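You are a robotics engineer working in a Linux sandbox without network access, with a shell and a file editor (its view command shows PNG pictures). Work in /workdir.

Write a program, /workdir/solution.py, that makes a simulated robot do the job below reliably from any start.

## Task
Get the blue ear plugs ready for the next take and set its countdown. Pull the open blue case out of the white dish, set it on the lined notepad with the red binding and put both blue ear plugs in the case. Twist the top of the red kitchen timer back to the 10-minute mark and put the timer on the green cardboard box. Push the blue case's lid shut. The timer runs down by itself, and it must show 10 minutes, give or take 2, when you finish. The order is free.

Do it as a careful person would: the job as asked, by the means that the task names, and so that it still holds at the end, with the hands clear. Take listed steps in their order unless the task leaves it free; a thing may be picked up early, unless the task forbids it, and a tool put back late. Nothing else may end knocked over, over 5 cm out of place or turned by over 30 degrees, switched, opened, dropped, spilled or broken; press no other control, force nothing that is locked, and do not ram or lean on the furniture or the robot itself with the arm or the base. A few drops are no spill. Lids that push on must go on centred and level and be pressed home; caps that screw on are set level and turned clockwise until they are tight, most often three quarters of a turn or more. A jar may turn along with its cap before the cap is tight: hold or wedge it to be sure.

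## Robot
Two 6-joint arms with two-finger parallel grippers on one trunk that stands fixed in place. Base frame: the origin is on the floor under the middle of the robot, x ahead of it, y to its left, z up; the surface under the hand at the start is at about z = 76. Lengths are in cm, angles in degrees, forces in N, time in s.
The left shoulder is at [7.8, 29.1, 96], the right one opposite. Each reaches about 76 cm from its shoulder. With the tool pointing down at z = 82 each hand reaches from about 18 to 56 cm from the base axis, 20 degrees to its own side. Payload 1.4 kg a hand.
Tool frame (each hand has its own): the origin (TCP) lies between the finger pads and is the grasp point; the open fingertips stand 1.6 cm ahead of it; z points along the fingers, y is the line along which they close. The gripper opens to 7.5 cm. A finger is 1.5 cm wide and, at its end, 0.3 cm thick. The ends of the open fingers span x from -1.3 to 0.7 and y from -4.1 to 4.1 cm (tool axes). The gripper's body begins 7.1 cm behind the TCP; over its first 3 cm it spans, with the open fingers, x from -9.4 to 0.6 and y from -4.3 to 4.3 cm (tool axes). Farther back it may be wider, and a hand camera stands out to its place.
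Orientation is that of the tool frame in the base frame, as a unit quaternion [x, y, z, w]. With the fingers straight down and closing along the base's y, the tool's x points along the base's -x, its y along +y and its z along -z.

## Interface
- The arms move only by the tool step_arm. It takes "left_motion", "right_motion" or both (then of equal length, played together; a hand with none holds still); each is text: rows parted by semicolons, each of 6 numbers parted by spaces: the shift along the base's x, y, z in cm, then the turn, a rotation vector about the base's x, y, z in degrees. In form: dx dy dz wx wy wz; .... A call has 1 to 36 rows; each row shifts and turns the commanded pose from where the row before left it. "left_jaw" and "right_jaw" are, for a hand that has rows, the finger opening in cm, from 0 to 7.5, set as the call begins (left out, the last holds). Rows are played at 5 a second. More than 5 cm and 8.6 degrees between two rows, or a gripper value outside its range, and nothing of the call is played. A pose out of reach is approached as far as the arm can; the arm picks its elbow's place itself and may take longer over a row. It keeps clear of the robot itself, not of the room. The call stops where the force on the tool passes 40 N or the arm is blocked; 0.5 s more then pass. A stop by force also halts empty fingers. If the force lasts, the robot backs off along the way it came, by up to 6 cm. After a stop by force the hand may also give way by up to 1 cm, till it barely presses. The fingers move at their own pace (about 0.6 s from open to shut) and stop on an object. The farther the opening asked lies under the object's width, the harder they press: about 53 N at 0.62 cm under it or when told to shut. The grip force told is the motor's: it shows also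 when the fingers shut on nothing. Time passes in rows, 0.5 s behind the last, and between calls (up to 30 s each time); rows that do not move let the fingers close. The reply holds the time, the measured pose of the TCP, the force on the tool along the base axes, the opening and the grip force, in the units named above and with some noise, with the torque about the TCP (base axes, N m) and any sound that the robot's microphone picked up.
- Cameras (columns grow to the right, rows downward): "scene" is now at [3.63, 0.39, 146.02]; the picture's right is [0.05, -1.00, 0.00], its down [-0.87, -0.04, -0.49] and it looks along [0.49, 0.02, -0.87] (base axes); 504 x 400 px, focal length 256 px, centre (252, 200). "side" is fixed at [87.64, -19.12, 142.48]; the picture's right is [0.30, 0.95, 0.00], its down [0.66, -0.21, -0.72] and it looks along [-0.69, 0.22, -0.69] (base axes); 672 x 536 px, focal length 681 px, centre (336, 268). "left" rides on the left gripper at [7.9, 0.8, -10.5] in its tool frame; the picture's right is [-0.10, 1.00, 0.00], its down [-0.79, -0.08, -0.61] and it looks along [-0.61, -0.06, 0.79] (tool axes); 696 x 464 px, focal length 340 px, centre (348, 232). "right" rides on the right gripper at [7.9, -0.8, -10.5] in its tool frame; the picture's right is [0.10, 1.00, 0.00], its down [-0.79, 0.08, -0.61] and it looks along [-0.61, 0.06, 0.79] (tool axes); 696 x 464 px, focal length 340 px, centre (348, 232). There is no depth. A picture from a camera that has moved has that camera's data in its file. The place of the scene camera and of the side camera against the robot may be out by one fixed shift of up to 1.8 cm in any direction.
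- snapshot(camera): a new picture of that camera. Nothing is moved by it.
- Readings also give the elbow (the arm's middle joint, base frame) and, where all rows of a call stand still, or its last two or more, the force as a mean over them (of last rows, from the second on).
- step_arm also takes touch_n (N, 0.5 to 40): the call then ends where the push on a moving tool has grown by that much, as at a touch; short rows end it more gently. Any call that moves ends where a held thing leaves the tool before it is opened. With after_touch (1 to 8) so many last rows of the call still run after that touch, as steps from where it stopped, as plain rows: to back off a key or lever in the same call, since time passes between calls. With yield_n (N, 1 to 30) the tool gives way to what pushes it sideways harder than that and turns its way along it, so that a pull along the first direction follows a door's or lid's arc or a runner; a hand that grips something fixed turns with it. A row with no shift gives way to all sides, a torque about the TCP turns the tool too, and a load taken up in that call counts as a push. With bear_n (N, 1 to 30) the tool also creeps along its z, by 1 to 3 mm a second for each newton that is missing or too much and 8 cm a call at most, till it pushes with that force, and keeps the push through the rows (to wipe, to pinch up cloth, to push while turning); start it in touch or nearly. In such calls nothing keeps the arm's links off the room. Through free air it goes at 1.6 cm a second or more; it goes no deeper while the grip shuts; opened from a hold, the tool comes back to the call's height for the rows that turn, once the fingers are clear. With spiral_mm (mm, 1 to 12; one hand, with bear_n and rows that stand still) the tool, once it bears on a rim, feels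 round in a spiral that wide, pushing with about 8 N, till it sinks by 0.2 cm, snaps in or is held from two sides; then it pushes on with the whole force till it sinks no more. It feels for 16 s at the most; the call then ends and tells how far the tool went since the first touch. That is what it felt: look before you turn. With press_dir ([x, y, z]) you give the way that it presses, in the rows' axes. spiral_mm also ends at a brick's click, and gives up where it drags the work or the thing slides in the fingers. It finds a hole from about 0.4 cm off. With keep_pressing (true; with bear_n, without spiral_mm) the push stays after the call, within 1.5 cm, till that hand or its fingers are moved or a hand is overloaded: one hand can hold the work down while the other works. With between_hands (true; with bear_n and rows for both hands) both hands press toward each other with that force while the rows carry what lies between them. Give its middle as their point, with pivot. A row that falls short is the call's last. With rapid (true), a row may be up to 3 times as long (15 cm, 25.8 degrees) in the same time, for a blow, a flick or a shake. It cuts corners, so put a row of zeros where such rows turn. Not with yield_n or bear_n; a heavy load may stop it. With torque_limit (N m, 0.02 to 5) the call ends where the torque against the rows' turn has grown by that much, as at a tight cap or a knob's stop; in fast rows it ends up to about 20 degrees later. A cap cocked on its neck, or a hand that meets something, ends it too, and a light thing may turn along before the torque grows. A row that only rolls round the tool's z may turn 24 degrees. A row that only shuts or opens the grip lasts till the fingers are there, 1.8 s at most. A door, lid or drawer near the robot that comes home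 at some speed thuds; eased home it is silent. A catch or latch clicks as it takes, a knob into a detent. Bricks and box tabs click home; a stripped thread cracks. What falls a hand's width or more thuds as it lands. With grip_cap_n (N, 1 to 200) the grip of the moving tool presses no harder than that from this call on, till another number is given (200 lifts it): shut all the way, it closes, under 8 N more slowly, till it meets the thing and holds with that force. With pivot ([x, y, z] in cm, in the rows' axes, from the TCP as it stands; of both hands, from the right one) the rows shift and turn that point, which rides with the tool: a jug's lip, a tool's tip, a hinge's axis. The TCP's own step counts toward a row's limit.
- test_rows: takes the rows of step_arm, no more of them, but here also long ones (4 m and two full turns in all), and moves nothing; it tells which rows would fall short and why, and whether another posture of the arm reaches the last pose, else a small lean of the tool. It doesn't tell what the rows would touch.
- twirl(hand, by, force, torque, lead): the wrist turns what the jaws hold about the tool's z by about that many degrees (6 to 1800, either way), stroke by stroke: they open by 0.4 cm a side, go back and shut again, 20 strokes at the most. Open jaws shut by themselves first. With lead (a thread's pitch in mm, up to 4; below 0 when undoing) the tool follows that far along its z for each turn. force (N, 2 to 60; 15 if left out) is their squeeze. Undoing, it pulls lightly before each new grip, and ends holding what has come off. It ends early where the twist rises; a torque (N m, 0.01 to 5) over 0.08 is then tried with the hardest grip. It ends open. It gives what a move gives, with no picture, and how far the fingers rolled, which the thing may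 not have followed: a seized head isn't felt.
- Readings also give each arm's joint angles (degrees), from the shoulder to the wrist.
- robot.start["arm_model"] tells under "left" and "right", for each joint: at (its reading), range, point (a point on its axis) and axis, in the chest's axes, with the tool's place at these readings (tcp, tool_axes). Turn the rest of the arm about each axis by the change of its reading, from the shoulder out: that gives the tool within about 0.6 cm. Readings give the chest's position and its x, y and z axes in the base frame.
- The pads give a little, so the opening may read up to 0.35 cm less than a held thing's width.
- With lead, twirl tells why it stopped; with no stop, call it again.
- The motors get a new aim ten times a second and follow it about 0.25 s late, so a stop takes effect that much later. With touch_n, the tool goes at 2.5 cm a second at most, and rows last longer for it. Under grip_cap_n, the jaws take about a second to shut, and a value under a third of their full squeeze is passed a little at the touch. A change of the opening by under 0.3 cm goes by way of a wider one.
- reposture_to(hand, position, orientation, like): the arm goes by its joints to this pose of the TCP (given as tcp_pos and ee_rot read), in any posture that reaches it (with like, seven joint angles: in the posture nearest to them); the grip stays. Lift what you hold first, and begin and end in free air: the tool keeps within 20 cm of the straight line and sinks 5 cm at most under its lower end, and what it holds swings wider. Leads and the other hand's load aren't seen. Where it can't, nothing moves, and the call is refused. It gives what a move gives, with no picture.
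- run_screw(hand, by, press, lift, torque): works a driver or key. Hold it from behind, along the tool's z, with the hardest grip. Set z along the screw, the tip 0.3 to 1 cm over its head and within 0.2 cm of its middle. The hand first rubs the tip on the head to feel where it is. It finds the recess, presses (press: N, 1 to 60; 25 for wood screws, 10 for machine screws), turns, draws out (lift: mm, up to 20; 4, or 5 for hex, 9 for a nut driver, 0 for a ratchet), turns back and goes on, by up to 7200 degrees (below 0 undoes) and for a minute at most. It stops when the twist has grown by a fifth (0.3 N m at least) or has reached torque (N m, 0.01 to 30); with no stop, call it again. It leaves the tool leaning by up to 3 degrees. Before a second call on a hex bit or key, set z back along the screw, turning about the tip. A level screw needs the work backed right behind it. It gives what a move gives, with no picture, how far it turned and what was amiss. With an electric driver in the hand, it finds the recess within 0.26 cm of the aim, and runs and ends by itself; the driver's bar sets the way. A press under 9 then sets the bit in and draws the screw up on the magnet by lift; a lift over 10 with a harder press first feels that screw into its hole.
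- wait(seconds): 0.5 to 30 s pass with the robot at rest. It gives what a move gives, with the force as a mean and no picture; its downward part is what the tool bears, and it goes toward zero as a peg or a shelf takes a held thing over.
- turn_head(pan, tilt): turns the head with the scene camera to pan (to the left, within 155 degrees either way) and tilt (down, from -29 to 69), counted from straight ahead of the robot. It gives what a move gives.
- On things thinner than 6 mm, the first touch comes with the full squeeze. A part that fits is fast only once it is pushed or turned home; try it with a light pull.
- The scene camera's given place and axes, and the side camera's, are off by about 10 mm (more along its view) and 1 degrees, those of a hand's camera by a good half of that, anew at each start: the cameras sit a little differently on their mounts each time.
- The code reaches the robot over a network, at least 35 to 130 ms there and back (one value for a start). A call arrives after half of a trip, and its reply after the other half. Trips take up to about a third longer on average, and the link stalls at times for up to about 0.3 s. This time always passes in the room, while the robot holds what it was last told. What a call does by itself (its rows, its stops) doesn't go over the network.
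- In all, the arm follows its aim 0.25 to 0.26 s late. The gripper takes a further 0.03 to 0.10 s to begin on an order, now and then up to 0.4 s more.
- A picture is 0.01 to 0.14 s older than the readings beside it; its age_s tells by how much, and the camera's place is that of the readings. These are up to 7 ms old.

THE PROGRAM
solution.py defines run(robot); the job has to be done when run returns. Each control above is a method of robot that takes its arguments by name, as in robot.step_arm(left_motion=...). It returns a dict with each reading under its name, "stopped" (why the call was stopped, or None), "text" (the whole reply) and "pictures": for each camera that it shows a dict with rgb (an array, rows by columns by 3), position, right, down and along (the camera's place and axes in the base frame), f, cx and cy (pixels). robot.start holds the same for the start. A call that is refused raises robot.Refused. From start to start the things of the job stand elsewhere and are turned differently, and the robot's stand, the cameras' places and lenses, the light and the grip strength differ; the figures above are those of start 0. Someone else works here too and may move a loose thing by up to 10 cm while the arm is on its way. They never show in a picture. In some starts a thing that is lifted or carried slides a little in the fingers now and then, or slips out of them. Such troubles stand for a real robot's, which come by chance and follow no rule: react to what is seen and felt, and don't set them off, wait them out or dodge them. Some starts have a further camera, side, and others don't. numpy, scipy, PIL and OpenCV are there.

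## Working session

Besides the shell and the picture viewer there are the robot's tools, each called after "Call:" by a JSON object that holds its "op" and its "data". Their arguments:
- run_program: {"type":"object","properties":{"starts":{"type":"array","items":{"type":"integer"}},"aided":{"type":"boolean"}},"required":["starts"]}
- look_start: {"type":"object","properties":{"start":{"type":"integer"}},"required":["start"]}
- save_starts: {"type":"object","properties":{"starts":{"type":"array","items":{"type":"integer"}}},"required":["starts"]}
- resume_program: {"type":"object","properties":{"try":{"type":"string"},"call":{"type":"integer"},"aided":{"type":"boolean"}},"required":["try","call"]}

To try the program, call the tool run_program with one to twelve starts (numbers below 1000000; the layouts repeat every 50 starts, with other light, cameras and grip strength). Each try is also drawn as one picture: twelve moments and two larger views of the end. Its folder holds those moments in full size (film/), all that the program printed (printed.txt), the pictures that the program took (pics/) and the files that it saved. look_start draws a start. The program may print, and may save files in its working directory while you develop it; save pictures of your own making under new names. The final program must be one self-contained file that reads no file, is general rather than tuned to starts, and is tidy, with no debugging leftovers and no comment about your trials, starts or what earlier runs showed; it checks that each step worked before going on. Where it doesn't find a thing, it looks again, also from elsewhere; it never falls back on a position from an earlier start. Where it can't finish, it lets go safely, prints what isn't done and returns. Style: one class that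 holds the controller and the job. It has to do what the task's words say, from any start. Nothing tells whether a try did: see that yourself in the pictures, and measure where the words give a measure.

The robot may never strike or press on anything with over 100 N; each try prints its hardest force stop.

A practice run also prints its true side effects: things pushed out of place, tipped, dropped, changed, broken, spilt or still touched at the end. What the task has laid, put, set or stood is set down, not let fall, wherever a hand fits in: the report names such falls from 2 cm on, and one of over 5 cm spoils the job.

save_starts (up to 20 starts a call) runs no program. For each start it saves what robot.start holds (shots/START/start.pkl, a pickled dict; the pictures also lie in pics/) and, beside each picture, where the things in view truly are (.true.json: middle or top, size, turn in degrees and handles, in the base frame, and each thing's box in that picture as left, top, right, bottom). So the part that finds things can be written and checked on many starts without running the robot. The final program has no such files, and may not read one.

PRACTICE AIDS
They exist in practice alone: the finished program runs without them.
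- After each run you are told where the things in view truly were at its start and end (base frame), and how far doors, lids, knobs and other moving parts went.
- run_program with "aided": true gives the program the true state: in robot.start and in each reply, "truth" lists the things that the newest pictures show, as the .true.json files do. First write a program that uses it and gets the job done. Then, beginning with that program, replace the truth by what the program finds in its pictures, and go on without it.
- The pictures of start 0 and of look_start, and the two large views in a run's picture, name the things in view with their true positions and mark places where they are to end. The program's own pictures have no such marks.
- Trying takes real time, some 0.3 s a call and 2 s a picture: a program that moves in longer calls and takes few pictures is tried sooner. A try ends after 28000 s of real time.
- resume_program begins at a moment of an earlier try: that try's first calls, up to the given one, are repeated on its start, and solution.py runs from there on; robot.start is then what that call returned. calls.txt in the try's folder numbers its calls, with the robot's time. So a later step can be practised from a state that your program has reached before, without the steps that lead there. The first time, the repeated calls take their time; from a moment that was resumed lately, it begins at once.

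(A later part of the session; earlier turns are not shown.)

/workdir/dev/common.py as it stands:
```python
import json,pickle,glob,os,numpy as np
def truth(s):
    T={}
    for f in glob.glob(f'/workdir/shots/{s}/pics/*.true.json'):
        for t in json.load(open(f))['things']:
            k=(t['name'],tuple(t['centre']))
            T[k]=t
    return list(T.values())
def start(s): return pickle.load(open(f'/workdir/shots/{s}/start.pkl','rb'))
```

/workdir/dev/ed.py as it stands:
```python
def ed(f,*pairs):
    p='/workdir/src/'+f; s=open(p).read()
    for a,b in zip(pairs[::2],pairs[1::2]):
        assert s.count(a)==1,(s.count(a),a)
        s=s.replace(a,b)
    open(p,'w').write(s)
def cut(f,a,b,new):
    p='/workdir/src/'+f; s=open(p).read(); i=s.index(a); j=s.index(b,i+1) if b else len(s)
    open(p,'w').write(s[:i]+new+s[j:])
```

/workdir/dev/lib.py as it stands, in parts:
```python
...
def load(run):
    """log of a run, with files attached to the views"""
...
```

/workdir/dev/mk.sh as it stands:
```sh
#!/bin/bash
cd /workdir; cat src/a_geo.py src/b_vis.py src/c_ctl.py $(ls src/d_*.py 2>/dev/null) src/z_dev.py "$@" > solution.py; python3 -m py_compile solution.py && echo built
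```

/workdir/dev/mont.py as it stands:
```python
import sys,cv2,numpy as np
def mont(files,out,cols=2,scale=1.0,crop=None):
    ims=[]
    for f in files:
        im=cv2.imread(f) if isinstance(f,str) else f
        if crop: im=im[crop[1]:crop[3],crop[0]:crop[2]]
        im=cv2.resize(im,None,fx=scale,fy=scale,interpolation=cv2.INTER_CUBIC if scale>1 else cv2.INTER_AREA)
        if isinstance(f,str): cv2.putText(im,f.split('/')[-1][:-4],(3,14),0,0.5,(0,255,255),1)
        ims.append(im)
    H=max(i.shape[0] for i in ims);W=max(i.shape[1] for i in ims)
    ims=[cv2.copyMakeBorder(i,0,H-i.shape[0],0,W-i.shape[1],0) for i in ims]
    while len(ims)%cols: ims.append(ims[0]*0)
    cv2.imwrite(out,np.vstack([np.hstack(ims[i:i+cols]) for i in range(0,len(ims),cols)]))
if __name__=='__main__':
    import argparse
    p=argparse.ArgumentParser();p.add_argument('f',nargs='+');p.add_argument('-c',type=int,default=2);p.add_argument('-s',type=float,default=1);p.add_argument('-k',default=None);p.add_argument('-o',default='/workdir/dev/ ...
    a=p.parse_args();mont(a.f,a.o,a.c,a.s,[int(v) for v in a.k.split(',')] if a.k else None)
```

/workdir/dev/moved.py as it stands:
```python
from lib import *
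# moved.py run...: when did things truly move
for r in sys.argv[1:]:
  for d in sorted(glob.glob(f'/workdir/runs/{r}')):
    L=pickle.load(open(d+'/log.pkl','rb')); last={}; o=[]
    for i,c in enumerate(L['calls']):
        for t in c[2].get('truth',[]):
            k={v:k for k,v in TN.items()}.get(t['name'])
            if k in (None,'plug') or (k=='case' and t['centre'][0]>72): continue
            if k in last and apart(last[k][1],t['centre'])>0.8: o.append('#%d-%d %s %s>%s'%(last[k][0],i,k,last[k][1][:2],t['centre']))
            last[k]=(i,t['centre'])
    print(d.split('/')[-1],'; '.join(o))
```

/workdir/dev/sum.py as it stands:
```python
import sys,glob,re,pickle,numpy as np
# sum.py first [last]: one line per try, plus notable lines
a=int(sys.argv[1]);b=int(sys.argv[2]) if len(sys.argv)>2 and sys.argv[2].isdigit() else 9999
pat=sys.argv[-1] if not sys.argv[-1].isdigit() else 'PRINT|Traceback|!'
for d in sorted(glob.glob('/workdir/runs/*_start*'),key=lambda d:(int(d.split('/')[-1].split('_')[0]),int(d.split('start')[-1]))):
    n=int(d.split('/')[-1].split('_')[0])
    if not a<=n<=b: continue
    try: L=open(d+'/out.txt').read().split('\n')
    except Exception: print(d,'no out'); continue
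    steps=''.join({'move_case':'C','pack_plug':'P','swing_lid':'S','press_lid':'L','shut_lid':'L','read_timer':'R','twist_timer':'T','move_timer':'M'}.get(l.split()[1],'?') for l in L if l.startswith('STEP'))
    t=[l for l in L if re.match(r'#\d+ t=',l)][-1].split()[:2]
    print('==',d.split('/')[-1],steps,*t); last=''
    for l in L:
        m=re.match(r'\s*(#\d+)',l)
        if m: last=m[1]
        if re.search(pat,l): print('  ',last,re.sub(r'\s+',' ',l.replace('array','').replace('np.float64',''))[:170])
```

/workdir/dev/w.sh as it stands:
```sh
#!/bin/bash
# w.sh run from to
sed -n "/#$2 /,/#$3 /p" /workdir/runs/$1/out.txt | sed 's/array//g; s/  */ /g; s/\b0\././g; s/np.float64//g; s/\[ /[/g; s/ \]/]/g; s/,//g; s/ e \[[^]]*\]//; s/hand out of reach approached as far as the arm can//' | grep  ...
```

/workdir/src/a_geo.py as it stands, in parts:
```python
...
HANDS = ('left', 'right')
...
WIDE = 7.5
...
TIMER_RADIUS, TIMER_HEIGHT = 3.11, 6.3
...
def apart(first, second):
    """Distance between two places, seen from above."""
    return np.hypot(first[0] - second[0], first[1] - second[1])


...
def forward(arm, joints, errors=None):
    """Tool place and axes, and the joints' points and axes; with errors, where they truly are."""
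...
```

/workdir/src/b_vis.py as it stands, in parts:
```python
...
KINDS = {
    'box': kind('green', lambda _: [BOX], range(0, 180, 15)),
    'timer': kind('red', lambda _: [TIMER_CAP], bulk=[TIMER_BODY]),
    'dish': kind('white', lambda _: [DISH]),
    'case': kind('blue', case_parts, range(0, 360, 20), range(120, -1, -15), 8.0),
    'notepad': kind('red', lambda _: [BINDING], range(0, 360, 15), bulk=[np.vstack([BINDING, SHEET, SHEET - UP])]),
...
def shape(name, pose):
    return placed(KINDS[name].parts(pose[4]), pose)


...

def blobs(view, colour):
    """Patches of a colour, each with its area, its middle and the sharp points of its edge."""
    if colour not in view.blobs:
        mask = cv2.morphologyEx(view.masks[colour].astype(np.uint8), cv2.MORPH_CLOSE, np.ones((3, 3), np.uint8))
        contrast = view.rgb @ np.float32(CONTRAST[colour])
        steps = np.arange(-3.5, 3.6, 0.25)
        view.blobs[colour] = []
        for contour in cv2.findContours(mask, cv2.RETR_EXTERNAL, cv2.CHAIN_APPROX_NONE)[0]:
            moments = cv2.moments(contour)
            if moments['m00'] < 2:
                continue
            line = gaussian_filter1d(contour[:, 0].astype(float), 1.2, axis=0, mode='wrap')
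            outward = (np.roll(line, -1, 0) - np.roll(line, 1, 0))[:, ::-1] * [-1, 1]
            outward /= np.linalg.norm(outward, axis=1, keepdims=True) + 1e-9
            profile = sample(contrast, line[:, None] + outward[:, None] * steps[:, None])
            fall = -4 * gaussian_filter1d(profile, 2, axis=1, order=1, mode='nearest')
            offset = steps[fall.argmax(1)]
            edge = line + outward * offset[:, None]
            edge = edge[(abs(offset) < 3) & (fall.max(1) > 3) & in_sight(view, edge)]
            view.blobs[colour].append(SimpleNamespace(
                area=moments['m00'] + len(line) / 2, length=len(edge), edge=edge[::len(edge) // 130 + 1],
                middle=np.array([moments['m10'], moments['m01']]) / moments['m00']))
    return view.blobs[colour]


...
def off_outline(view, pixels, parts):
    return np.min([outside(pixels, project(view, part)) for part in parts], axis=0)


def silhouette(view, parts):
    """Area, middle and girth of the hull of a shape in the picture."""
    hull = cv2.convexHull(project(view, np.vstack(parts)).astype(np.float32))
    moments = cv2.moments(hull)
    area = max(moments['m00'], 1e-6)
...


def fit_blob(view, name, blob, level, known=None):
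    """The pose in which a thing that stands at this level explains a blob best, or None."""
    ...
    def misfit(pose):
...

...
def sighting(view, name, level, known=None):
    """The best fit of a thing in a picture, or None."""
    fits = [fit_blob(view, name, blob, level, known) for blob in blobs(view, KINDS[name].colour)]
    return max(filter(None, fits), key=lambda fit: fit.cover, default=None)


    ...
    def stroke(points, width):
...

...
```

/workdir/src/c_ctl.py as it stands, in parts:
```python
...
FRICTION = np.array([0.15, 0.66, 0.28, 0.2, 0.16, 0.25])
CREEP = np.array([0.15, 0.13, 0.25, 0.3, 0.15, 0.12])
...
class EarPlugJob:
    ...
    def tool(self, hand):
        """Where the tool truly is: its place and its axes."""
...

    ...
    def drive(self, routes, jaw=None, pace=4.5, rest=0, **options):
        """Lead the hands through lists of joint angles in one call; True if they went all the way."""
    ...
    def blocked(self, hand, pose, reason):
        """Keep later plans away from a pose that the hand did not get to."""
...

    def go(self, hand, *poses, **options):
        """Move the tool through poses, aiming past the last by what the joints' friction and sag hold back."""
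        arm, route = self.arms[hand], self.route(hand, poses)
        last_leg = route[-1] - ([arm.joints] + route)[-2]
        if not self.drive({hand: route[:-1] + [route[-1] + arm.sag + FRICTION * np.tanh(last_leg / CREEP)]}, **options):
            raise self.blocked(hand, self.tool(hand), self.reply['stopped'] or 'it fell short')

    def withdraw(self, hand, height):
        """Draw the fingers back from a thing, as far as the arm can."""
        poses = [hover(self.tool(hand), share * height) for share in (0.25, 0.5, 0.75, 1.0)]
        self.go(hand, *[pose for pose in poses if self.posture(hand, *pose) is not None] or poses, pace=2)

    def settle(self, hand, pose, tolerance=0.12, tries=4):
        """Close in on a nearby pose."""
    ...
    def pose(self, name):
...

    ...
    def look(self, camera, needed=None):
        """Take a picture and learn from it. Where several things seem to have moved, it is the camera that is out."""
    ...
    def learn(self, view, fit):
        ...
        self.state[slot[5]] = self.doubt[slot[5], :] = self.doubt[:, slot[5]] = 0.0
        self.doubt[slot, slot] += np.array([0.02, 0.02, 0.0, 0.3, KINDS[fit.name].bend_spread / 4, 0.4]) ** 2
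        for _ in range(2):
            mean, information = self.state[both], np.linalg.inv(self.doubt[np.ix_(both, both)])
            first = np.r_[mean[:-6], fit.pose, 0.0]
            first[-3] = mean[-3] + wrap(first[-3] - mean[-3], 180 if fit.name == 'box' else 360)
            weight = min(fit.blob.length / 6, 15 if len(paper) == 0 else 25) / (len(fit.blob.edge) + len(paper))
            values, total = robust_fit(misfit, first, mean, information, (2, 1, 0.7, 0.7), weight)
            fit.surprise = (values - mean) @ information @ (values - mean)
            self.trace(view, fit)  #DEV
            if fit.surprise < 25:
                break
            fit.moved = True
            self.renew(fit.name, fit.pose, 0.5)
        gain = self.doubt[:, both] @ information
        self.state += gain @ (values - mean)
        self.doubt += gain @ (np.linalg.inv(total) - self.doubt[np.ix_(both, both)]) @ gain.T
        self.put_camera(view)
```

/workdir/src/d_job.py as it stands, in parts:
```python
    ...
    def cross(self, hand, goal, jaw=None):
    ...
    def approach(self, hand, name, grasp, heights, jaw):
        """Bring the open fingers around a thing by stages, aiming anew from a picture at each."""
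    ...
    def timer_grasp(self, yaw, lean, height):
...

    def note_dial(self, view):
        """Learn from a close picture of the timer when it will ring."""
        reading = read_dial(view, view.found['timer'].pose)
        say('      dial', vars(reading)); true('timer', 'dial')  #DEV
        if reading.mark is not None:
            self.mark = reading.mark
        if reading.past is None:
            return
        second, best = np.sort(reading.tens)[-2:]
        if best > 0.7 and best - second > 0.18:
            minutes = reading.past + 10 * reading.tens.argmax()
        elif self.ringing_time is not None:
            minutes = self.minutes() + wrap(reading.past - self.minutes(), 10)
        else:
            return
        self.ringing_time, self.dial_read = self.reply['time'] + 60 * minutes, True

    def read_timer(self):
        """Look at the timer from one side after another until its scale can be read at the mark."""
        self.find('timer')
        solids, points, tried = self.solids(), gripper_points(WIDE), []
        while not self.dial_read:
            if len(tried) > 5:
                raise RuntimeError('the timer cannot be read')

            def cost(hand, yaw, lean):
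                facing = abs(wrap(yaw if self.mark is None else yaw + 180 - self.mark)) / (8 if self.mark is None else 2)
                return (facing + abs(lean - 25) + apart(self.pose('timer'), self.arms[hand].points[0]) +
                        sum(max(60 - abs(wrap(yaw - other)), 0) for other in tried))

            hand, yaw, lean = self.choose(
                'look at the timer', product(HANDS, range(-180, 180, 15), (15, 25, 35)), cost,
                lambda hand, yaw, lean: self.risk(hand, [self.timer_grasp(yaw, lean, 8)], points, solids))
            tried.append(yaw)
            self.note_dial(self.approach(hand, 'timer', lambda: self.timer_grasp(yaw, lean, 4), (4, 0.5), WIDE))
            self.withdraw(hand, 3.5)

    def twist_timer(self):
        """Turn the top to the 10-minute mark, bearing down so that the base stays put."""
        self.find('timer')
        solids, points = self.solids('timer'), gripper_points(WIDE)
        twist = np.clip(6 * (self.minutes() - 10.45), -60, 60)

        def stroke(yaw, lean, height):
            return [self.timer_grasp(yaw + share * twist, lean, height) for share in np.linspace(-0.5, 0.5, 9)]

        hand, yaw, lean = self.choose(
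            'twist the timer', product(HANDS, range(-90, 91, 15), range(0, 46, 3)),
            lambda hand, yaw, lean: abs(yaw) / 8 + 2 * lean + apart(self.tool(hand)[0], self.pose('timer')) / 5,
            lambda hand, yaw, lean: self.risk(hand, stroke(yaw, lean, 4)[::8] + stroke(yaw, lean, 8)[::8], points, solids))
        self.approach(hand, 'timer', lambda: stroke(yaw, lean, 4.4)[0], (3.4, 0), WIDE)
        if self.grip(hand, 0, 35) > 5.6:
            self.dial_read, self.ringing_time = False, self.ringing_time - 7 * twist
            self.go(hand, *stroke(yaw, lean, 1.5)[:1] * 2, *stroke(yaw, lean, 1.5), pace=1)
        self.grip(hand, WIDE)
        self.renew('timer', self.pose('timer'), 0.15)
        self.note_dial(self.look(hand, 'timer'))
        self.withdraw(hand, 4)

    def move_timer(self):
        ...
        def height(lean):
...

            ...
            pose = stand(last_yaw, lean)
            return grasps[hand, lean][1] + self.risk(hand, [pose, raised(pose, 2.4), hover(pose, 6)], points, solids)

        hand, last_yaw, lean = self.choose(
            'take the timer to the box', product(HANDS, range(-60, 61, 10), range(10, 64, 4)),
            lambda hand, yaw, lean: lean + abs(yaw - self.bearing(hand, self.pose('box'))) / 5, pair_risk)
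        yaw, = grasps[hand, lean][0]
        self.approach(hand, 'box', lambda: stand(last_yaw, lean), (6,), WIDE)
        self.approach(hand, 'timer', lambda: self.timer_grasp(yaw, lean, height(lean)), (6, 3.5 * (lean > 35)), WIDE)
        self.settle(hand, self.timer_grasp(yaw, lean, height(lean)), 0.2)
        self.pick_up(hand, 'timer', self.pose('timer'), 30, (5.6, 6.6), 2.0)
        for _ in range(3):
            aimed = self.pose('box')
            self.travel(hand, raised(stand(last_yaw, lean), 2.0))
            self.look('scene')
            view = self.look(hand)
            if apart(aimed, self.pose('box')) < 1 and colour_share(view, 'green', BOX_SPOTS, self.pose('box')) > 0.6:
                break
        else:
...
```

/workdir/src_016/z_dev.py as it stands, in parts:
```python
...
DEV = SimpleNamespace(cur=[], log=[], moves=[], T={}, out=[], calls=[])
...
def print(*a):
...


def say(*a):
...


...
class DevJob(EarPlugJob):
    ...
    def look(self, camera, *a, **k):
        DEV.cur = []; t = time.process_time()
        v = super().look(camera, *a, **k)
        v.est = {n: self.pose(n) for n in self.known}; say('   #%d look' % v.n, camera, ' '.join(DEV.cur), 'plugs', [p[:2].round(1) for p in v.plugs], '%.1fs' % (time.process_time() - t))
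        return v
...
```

View /workdir/dev/m.png

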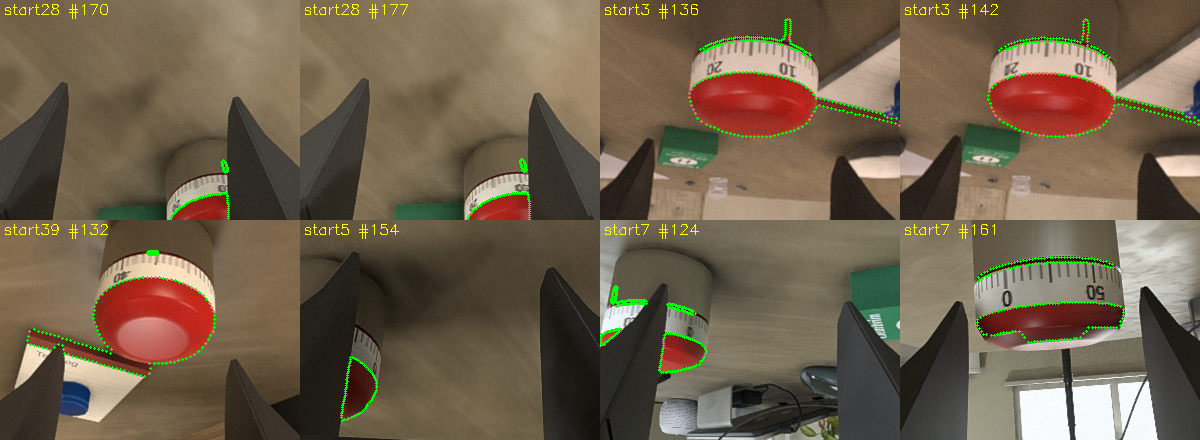

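```bash
cd /workdir; (cd dev; python3 moved.py 019_start28 019_start7); dev/w.sh 019_start28 155 174 120 | grep -v "choose get" | sed 's/ F \[[^]]*\]//'; python3 dev/sum.py 19 19 '!' | cut -c1-90 | grep -A7 start28
```

```text
019_start28 #24-25 case [59.8, 9.1]>[42.6, 14.6, 79.7]; #139-140 timer [46.0, -15.0]>[54.2, -9.7, 77.7]
019_start7 #23-24 case [53.5, 17.0]>[35.0, 13.0, 79.5]; #121-122 timer [61.2, -10.2]>[62.4, -11.2, 77.7]; #122-123 timer [62.4, -11.2]>[67.1, -14.9, 77.7]; #145-146 timer [66.5, -15.1]>[64.5, 0.8, 81.1]; #169-170 timer [64.8, 1.5]>[66.2, 1.3, 80.3]
#155 t=210.2 r [46.3 -15.05 79.73] y10 l34 gap 7.49 .0 
 settle [-.06 .07 -.04]
 #156 look right box(3) tim(4) plugs [] .2s
#157 t=211.2 r [46.39 -15. 79.75] y10 l34 gap 7.49 .0 
 settle [.06 .08 -.05]
#158 t=211.9 r [46.35 -15. 79.75] y10 l34 gap 7.49 .0 
#159 t=214.9 r [46.38 -14.97 79.77] y10 l34 gap .0 30.1 
#160 t=215.7 r [46.34 -14.96 79.76] y10 l34 gap .0 29.7 
#161 t=216.8 r [46.28 -14.91 79.78] y10 l34 gap 7.46 .0 
PRINT Setback: the fingers missed the timer
#162 t=222.4 r [28.05 -48.81 102.84] y35 l6 gap 7.46 .1 
 #163 look scene box(0) tim(0) dis(0) not(0) plugs [] .2s
STEP twist_timer
 choose twist the timer ('right' 0 0) 8
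#164 t=226.8 r [47.27 -15.09 85.52] y3 l-0 gap 7.46 .0 
 #165 look right box(1) tim(0) dis(2) plugs [] .3s
#166 t=228.6 r [47.39 -14.98 82.27] y3 l0 gap 7.46 .1 
 settle [.15 -.07 .2]
#167 t=229.3 r [47.4 -14.94 82.31] y3 l0 gap 7.46 .0 
 settle [.15 -.02 .24]
#168 t=230.1 r [47.43 -14.92 82.27] y3 l0 gap 7.46 .0 
 settle [.19 -.01 .2]
#169 t=230.9 r [47.42 -14.92 82.26] y3 l0 gap 7.46 .0 
 settle [.18 -.01 .19]
PRINT Setback: the timer is not to be seen where it was
#171 t=237.1 r [27.99 -48.74 103.27] y35 l6 gap 7.46 .1 
 #172 look scene box(0) tim(0) dis(0) not(0) plugs [] .2s
STEP twist_timer
 choose twist the timer ('right' 0 0) 8
#173 t=241.4 r [47.21 -14.83 85.45] y4 l0 gap 7.46 .1 
 #174 look right tim(6) dis(7) plugs [] .2s
== 019_start28 CPPLLLRTMMTTTTTTMMMMM #271 t=426.6
== 019_start39 CPPPLLRRTM #177 t=245.8
```

```bash
cd /workdir/dev; cat > q5.py <<'E'
from lib import *
X=[];Y=[]
for d in sorted(glob.glob('/workdir/runs/01[89]_start*')):
    L=pickle.load(open(d+'/log.pkl','rb')); k=0; o=[]
    for i,c in enumerate(L['calls']):
        if c[0]!='step_arm': continue
        for h in HANDS:
            if h+'_motion' not in c[1]: continue
            m=L['moves'][k]; k+=1; r=c[2]
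            at,ax,pts,dirs=forward(L['arms'][h],m[4])
            tau=np.cross(dirs,at-pts)@r[h+'_force']/100+dirs@r[h+'_wrist_torque']
            X.append(m[4]-m[3]);Y.append(tau)
            if r[h+'_finger_gap']>5.6 and r[h+'_grip_force']>20 and L['calls'][i-1][1].get('grip_cap_n')==35: o.append('r%.0f F%s'%(apart(at,pts[0]),r[h+'_force']))
    if d[-12:].count('9_'): print(d[-7:],*o[:2],end='; ')
X=np.array(X);Y=np.array(Y);print()
for j in range(6):
    k=(X[:,j]@Y[:,j])/(X[:,j]@X[:,j]); big=abs(X[:,j])>np.percentile(abs(X[:,j]),99); print(j,'Nm/deg %.3f'%k,'big %.3f'%np.median(Y[big,j]/X[big,j]),'corr %.2f'%np.corrcoef(X[:,j],Y[:,j])[0,1])
E
python3 q5.py
```

```text
_start1 r38 F[-2.0, -0.3, 12.8]; start10 r46 F[-10.8, -2.7, 9.3]; _start2 r36 F[-1.5, -2.1, 14.7]; start28 r43 F[-2.5, -2.0, 10.3]; _start3 r40 F[-6.3, -2.6, 12.4] r40 F[4.1, 1.5, 11.1]; start39 r38 F[-2.2, -0.6, 11.3]; _start4 r41 F[-4.3, -1.3, 10.4]; _start5 r38 F[-2.3, -1.1, 12.1]; _start6 r38 F[-5.5, -3.2, 13.6]; _start7 r66 F[-10.4, 7.1, 3.7]; _start8 r34 F[-3.0, -1.5, 16.9]; _start9 r41 F[-2.7, -0.4, 10.7]; 
0 Nm/deg 0.491 big 0.309 corr 0.28
1 Nm/deg 0.327 big 1.116 corr 0.29
2 Nm/deg 1.179 big 1.138 corr 0.45
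3 Nm/deg 0.070 big 0.325 corr 0.00
4 Nm/deg 0.011 big 0.182 corr 0.02
5 Nm/deg 0.077 big -0.010 corr 0.19
```

```bash
cd /workdir/dev; python3 - <<'E'
from ed import *
ed('b_vis.py',"""            view.blobs[colour].append(SimpleNamespace(
                area=moments['m00'] + len(line) / 2, length=len(edge), edge=edge[::len(edge) // 130 + 1],
                middle=np.array([moments['m10'], moments['m01']]) / moments['m00']))
""","""            middle = np.array([moments['m10'], moments['m01']]) / moments['m00']
            view.blobs[colour].append(make_blob(edge, moments['m00'] + len(line) / 2, middle))
""",
"def blobs(view, colour):",'''def make_blob(edge, area, middle):
    return SimpleNamespace(area=area, middle=middle, length=len(edge), whole=edge, edge=edge[::len(edge) // 130 + 1])


def blobs(view, colour):''',
'''    """The best fit of a thing in a picture, or None."""
    fits = [fit_blob(view, name, blob, level, known) for blob in blobs(view, KINDS[name].colour)]
''','''    """The best fit of a thing in a picture, or None. Where it was, it is also found if its blob is split or merged."""
    patches = blobs(view, KINDS[name].colour)
    fits = [fit_blob(view, name, blob, level, known) for blob in patches]
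    if patches and known is not None and not any(fits):
        parts, edge = shape(name, known), np.vstack([blob.whole for blob in patches])
        area, middle, girth = silhouette(view, parts)
        near = edge[abs(off_outline(view, edge, parts)) < girth / 35]
        if len(near) > 100:
            fit = fit_blob(view, name, make_blob(near, area, middle), level, known)
            return fit if fit and fit.cover > 0.5 else None
''')
ed('c_ctl.py',"""            fit.surprise = (values - mean) @ information @ (values - mean)
""","""            fit.surprise = ((values - mean) @ information @ (values - mean) +
                            weight * np.log((0.5 + misfit(values) ** 2) / (0.5 + misfit(first) ** 2)).sum())
""",
"CREEP = ","STIFFNESS = np.array([115.0, 115.0, 115.0, 30.0, 20.0, 20.0])\nCREEP = ")
cut('c_ctl.py',"    def go(self","    def withdraw(self",'''    def go(self, hand, *poses, push=0.0, **options):
        """Move the tool through poses, aiming past them by what friction, sag and a push downward hold back."""
        arm, route = self.arms[hand], self.route(hand, poses)
        route[-1] += arm.sag + FRICTION * np.tanh((route[-1] - ([arm.joints] + route)[-2]) / CREEP)
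        for joints in route:
            place, _, points, directions = forward(arm, joints)
            joints -= push * np.cross(directions, place - points)[:, 2] / STIFFNESS
        if not self.drive({hand: np.clip(route, *(arm.ranges + [0.5, -0.5]).T)}, **options):
            raise self.blocked(hand, self.tool(hand), self.reply['stopped'] or 'it fell short')

''')
ed('d_job.py',"self.go(hand, *stroke(yaw, lean, 1.5)[:1] * 2, *stroke(yaw, lean, 1.5), pace=1)",
"self.go(hand, *stroke(yaw, lean, 4.2)[:1] * 2, *stroke(yaw, lean, 4.2), push=12, pace=1)",
"range(-180, 180, 15), (15, 25, 35))","range(-180, 180, 15), range(15, 60, 10))",
"range(-90, 91, 15), range(0, 46, 3))","range(-90, 91, 15), range(0, 58, 3))",
"""        self.approach(hand, 'timer', lambda: stroke(yaw, lean, 4.4)[0], (3.4, 0), WIDE)
""","""        self.straddle_timer(hand, yaw - twist / 2, lean, 4.4)
""",
"""        self.note_dial(self.look(hand, 'timer'))
        self.withdraw(hand, 4)
""","""        self.withdraw(hand, 3)
        self.note_dial(self.look(hand, 'timer'))
""",
"""            self.note_dial(self.approach(hand, 'timer', lambda: self.timer_grasp(yaw, lean, 4), (4, 0.5), WIDE))
            self.withdraw(hand, 3.5)
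""","""            self.note_dial(self.approach(hand, 'timer', lambda: self.timer_grasp(yaw, lean, 4), (4,), WIDE))
            if not self.dial_read:
                self.note_dial(self.straddle_timer(hand, yaw, lean, 4.4))
                self.withdraw(hand, 3.5)
""",
"""        self.approach(hand, 'timer', lambda: self.timer_grasp(yaw, lean, height(lean)), (6, 3.5 * (lean > 35)), WIDE)
        self.settle(hand, self.timer_grasp(yaw, lean, height(lean)), 0.2)
""","""        self.straddle_timer(hand, yaw, lean, height(lean))
""",
"""    def note_dial(self""","""    def straddle_timer(self, hand, yaw, lean, height):
        \"\"\"Bring the fingers around the timer. The last picture is taken while the camera is still above its top.\"\"\"
        place, axes = self.timer_grasp(yaw, lean, height)
        too_low = max(self.pose('timer')[2] + TIMER_HEIGHT + 2 - (place + axes @ self.arms[hand].mount[0])[2], 0)
        view = self.approach(hand, 'timer', lambda: self.timer_grasp(yaw, lean, height), (8.2 - height, too_low), WIDE)
        self.settle(hand, self.timer_grasp(yaw, lean, height), 0.2)
        return view

    def note_dial(self""")
ed('z_dev.py',"""        v = super().look(camera, *a, **k)
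        v.est = {n: self.pose(n) for n in self.known}; say(""","""        try: super().look(camera, *a, **k)
        finally: v = DEV.log[-1]; v.est = {n: self.pose(n) for n in self.known}; say(""")
E
./mk.sh; cd ..; grep -B4 -A3 "PRINT.*held thing" runs/019_start5/out.txt | sed 's/array//g; s/  */ /g; s/ e \[[^]]*\]//' | cut -c1-110; grep -h INSIDE runs/019*/out.txt | sed 's/np.float64//g; s/ *INSIDE//; s/\].*//' | tr -d '\n()'
```

```text
built
#141 t=172.6 r [ 40.57 -15.48 80.09] y10 l10 F [-1.9, -0.2, -0.7] gap 6.13 26.4 
#142 t=173.6 r [ 40.2 -15.63 81.52] y10 l9 F [2.0, 1.3, -3.9] gap 6.13 26.3 
 choose get there (1, 0) 3
#143 t=176.4 r [ 54.75 -25.34 84.23] y0 l10 F [12.1, 0.7, -0.6] gap 3.15 0.1 stopped in row 9 (right hand): th
PRINT Setback: the right hand did not get there: stopped in row 9 (right hand): the held thing left the tool; 
#144 t=182.0 r [ 26.08 -47.04 102.54] y27 l6 F [3.6, -0.4, 2.7] gap 0.0 2.8 
 #145 look scene box(0) tim(0) dis(0) not(0) plugs [] 0.2s
STEP move_timer
 [0.71, 0.13 [0.81, 0.55 [0.82, 0.18 [0.73, 0.62 [0.78, 0.24 [0.68, 0.65 [0.75, 0.2 [0.63, 0.43 [0.72, 0.1 [0.66, 0.62 [0.81, 0.18 [0.67, 0.59 [0.73, 0.27 [0.72, 0.68 [0.66, 0.15 [0.81, 0.66 [0.69, 0.18 [0.69, 0.48 [0.77, 0.22 [0.57, 0.4 [0.87, 0.27 [0.74, 0.54 [0.86, 0.23 [0.78, 0.67
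```

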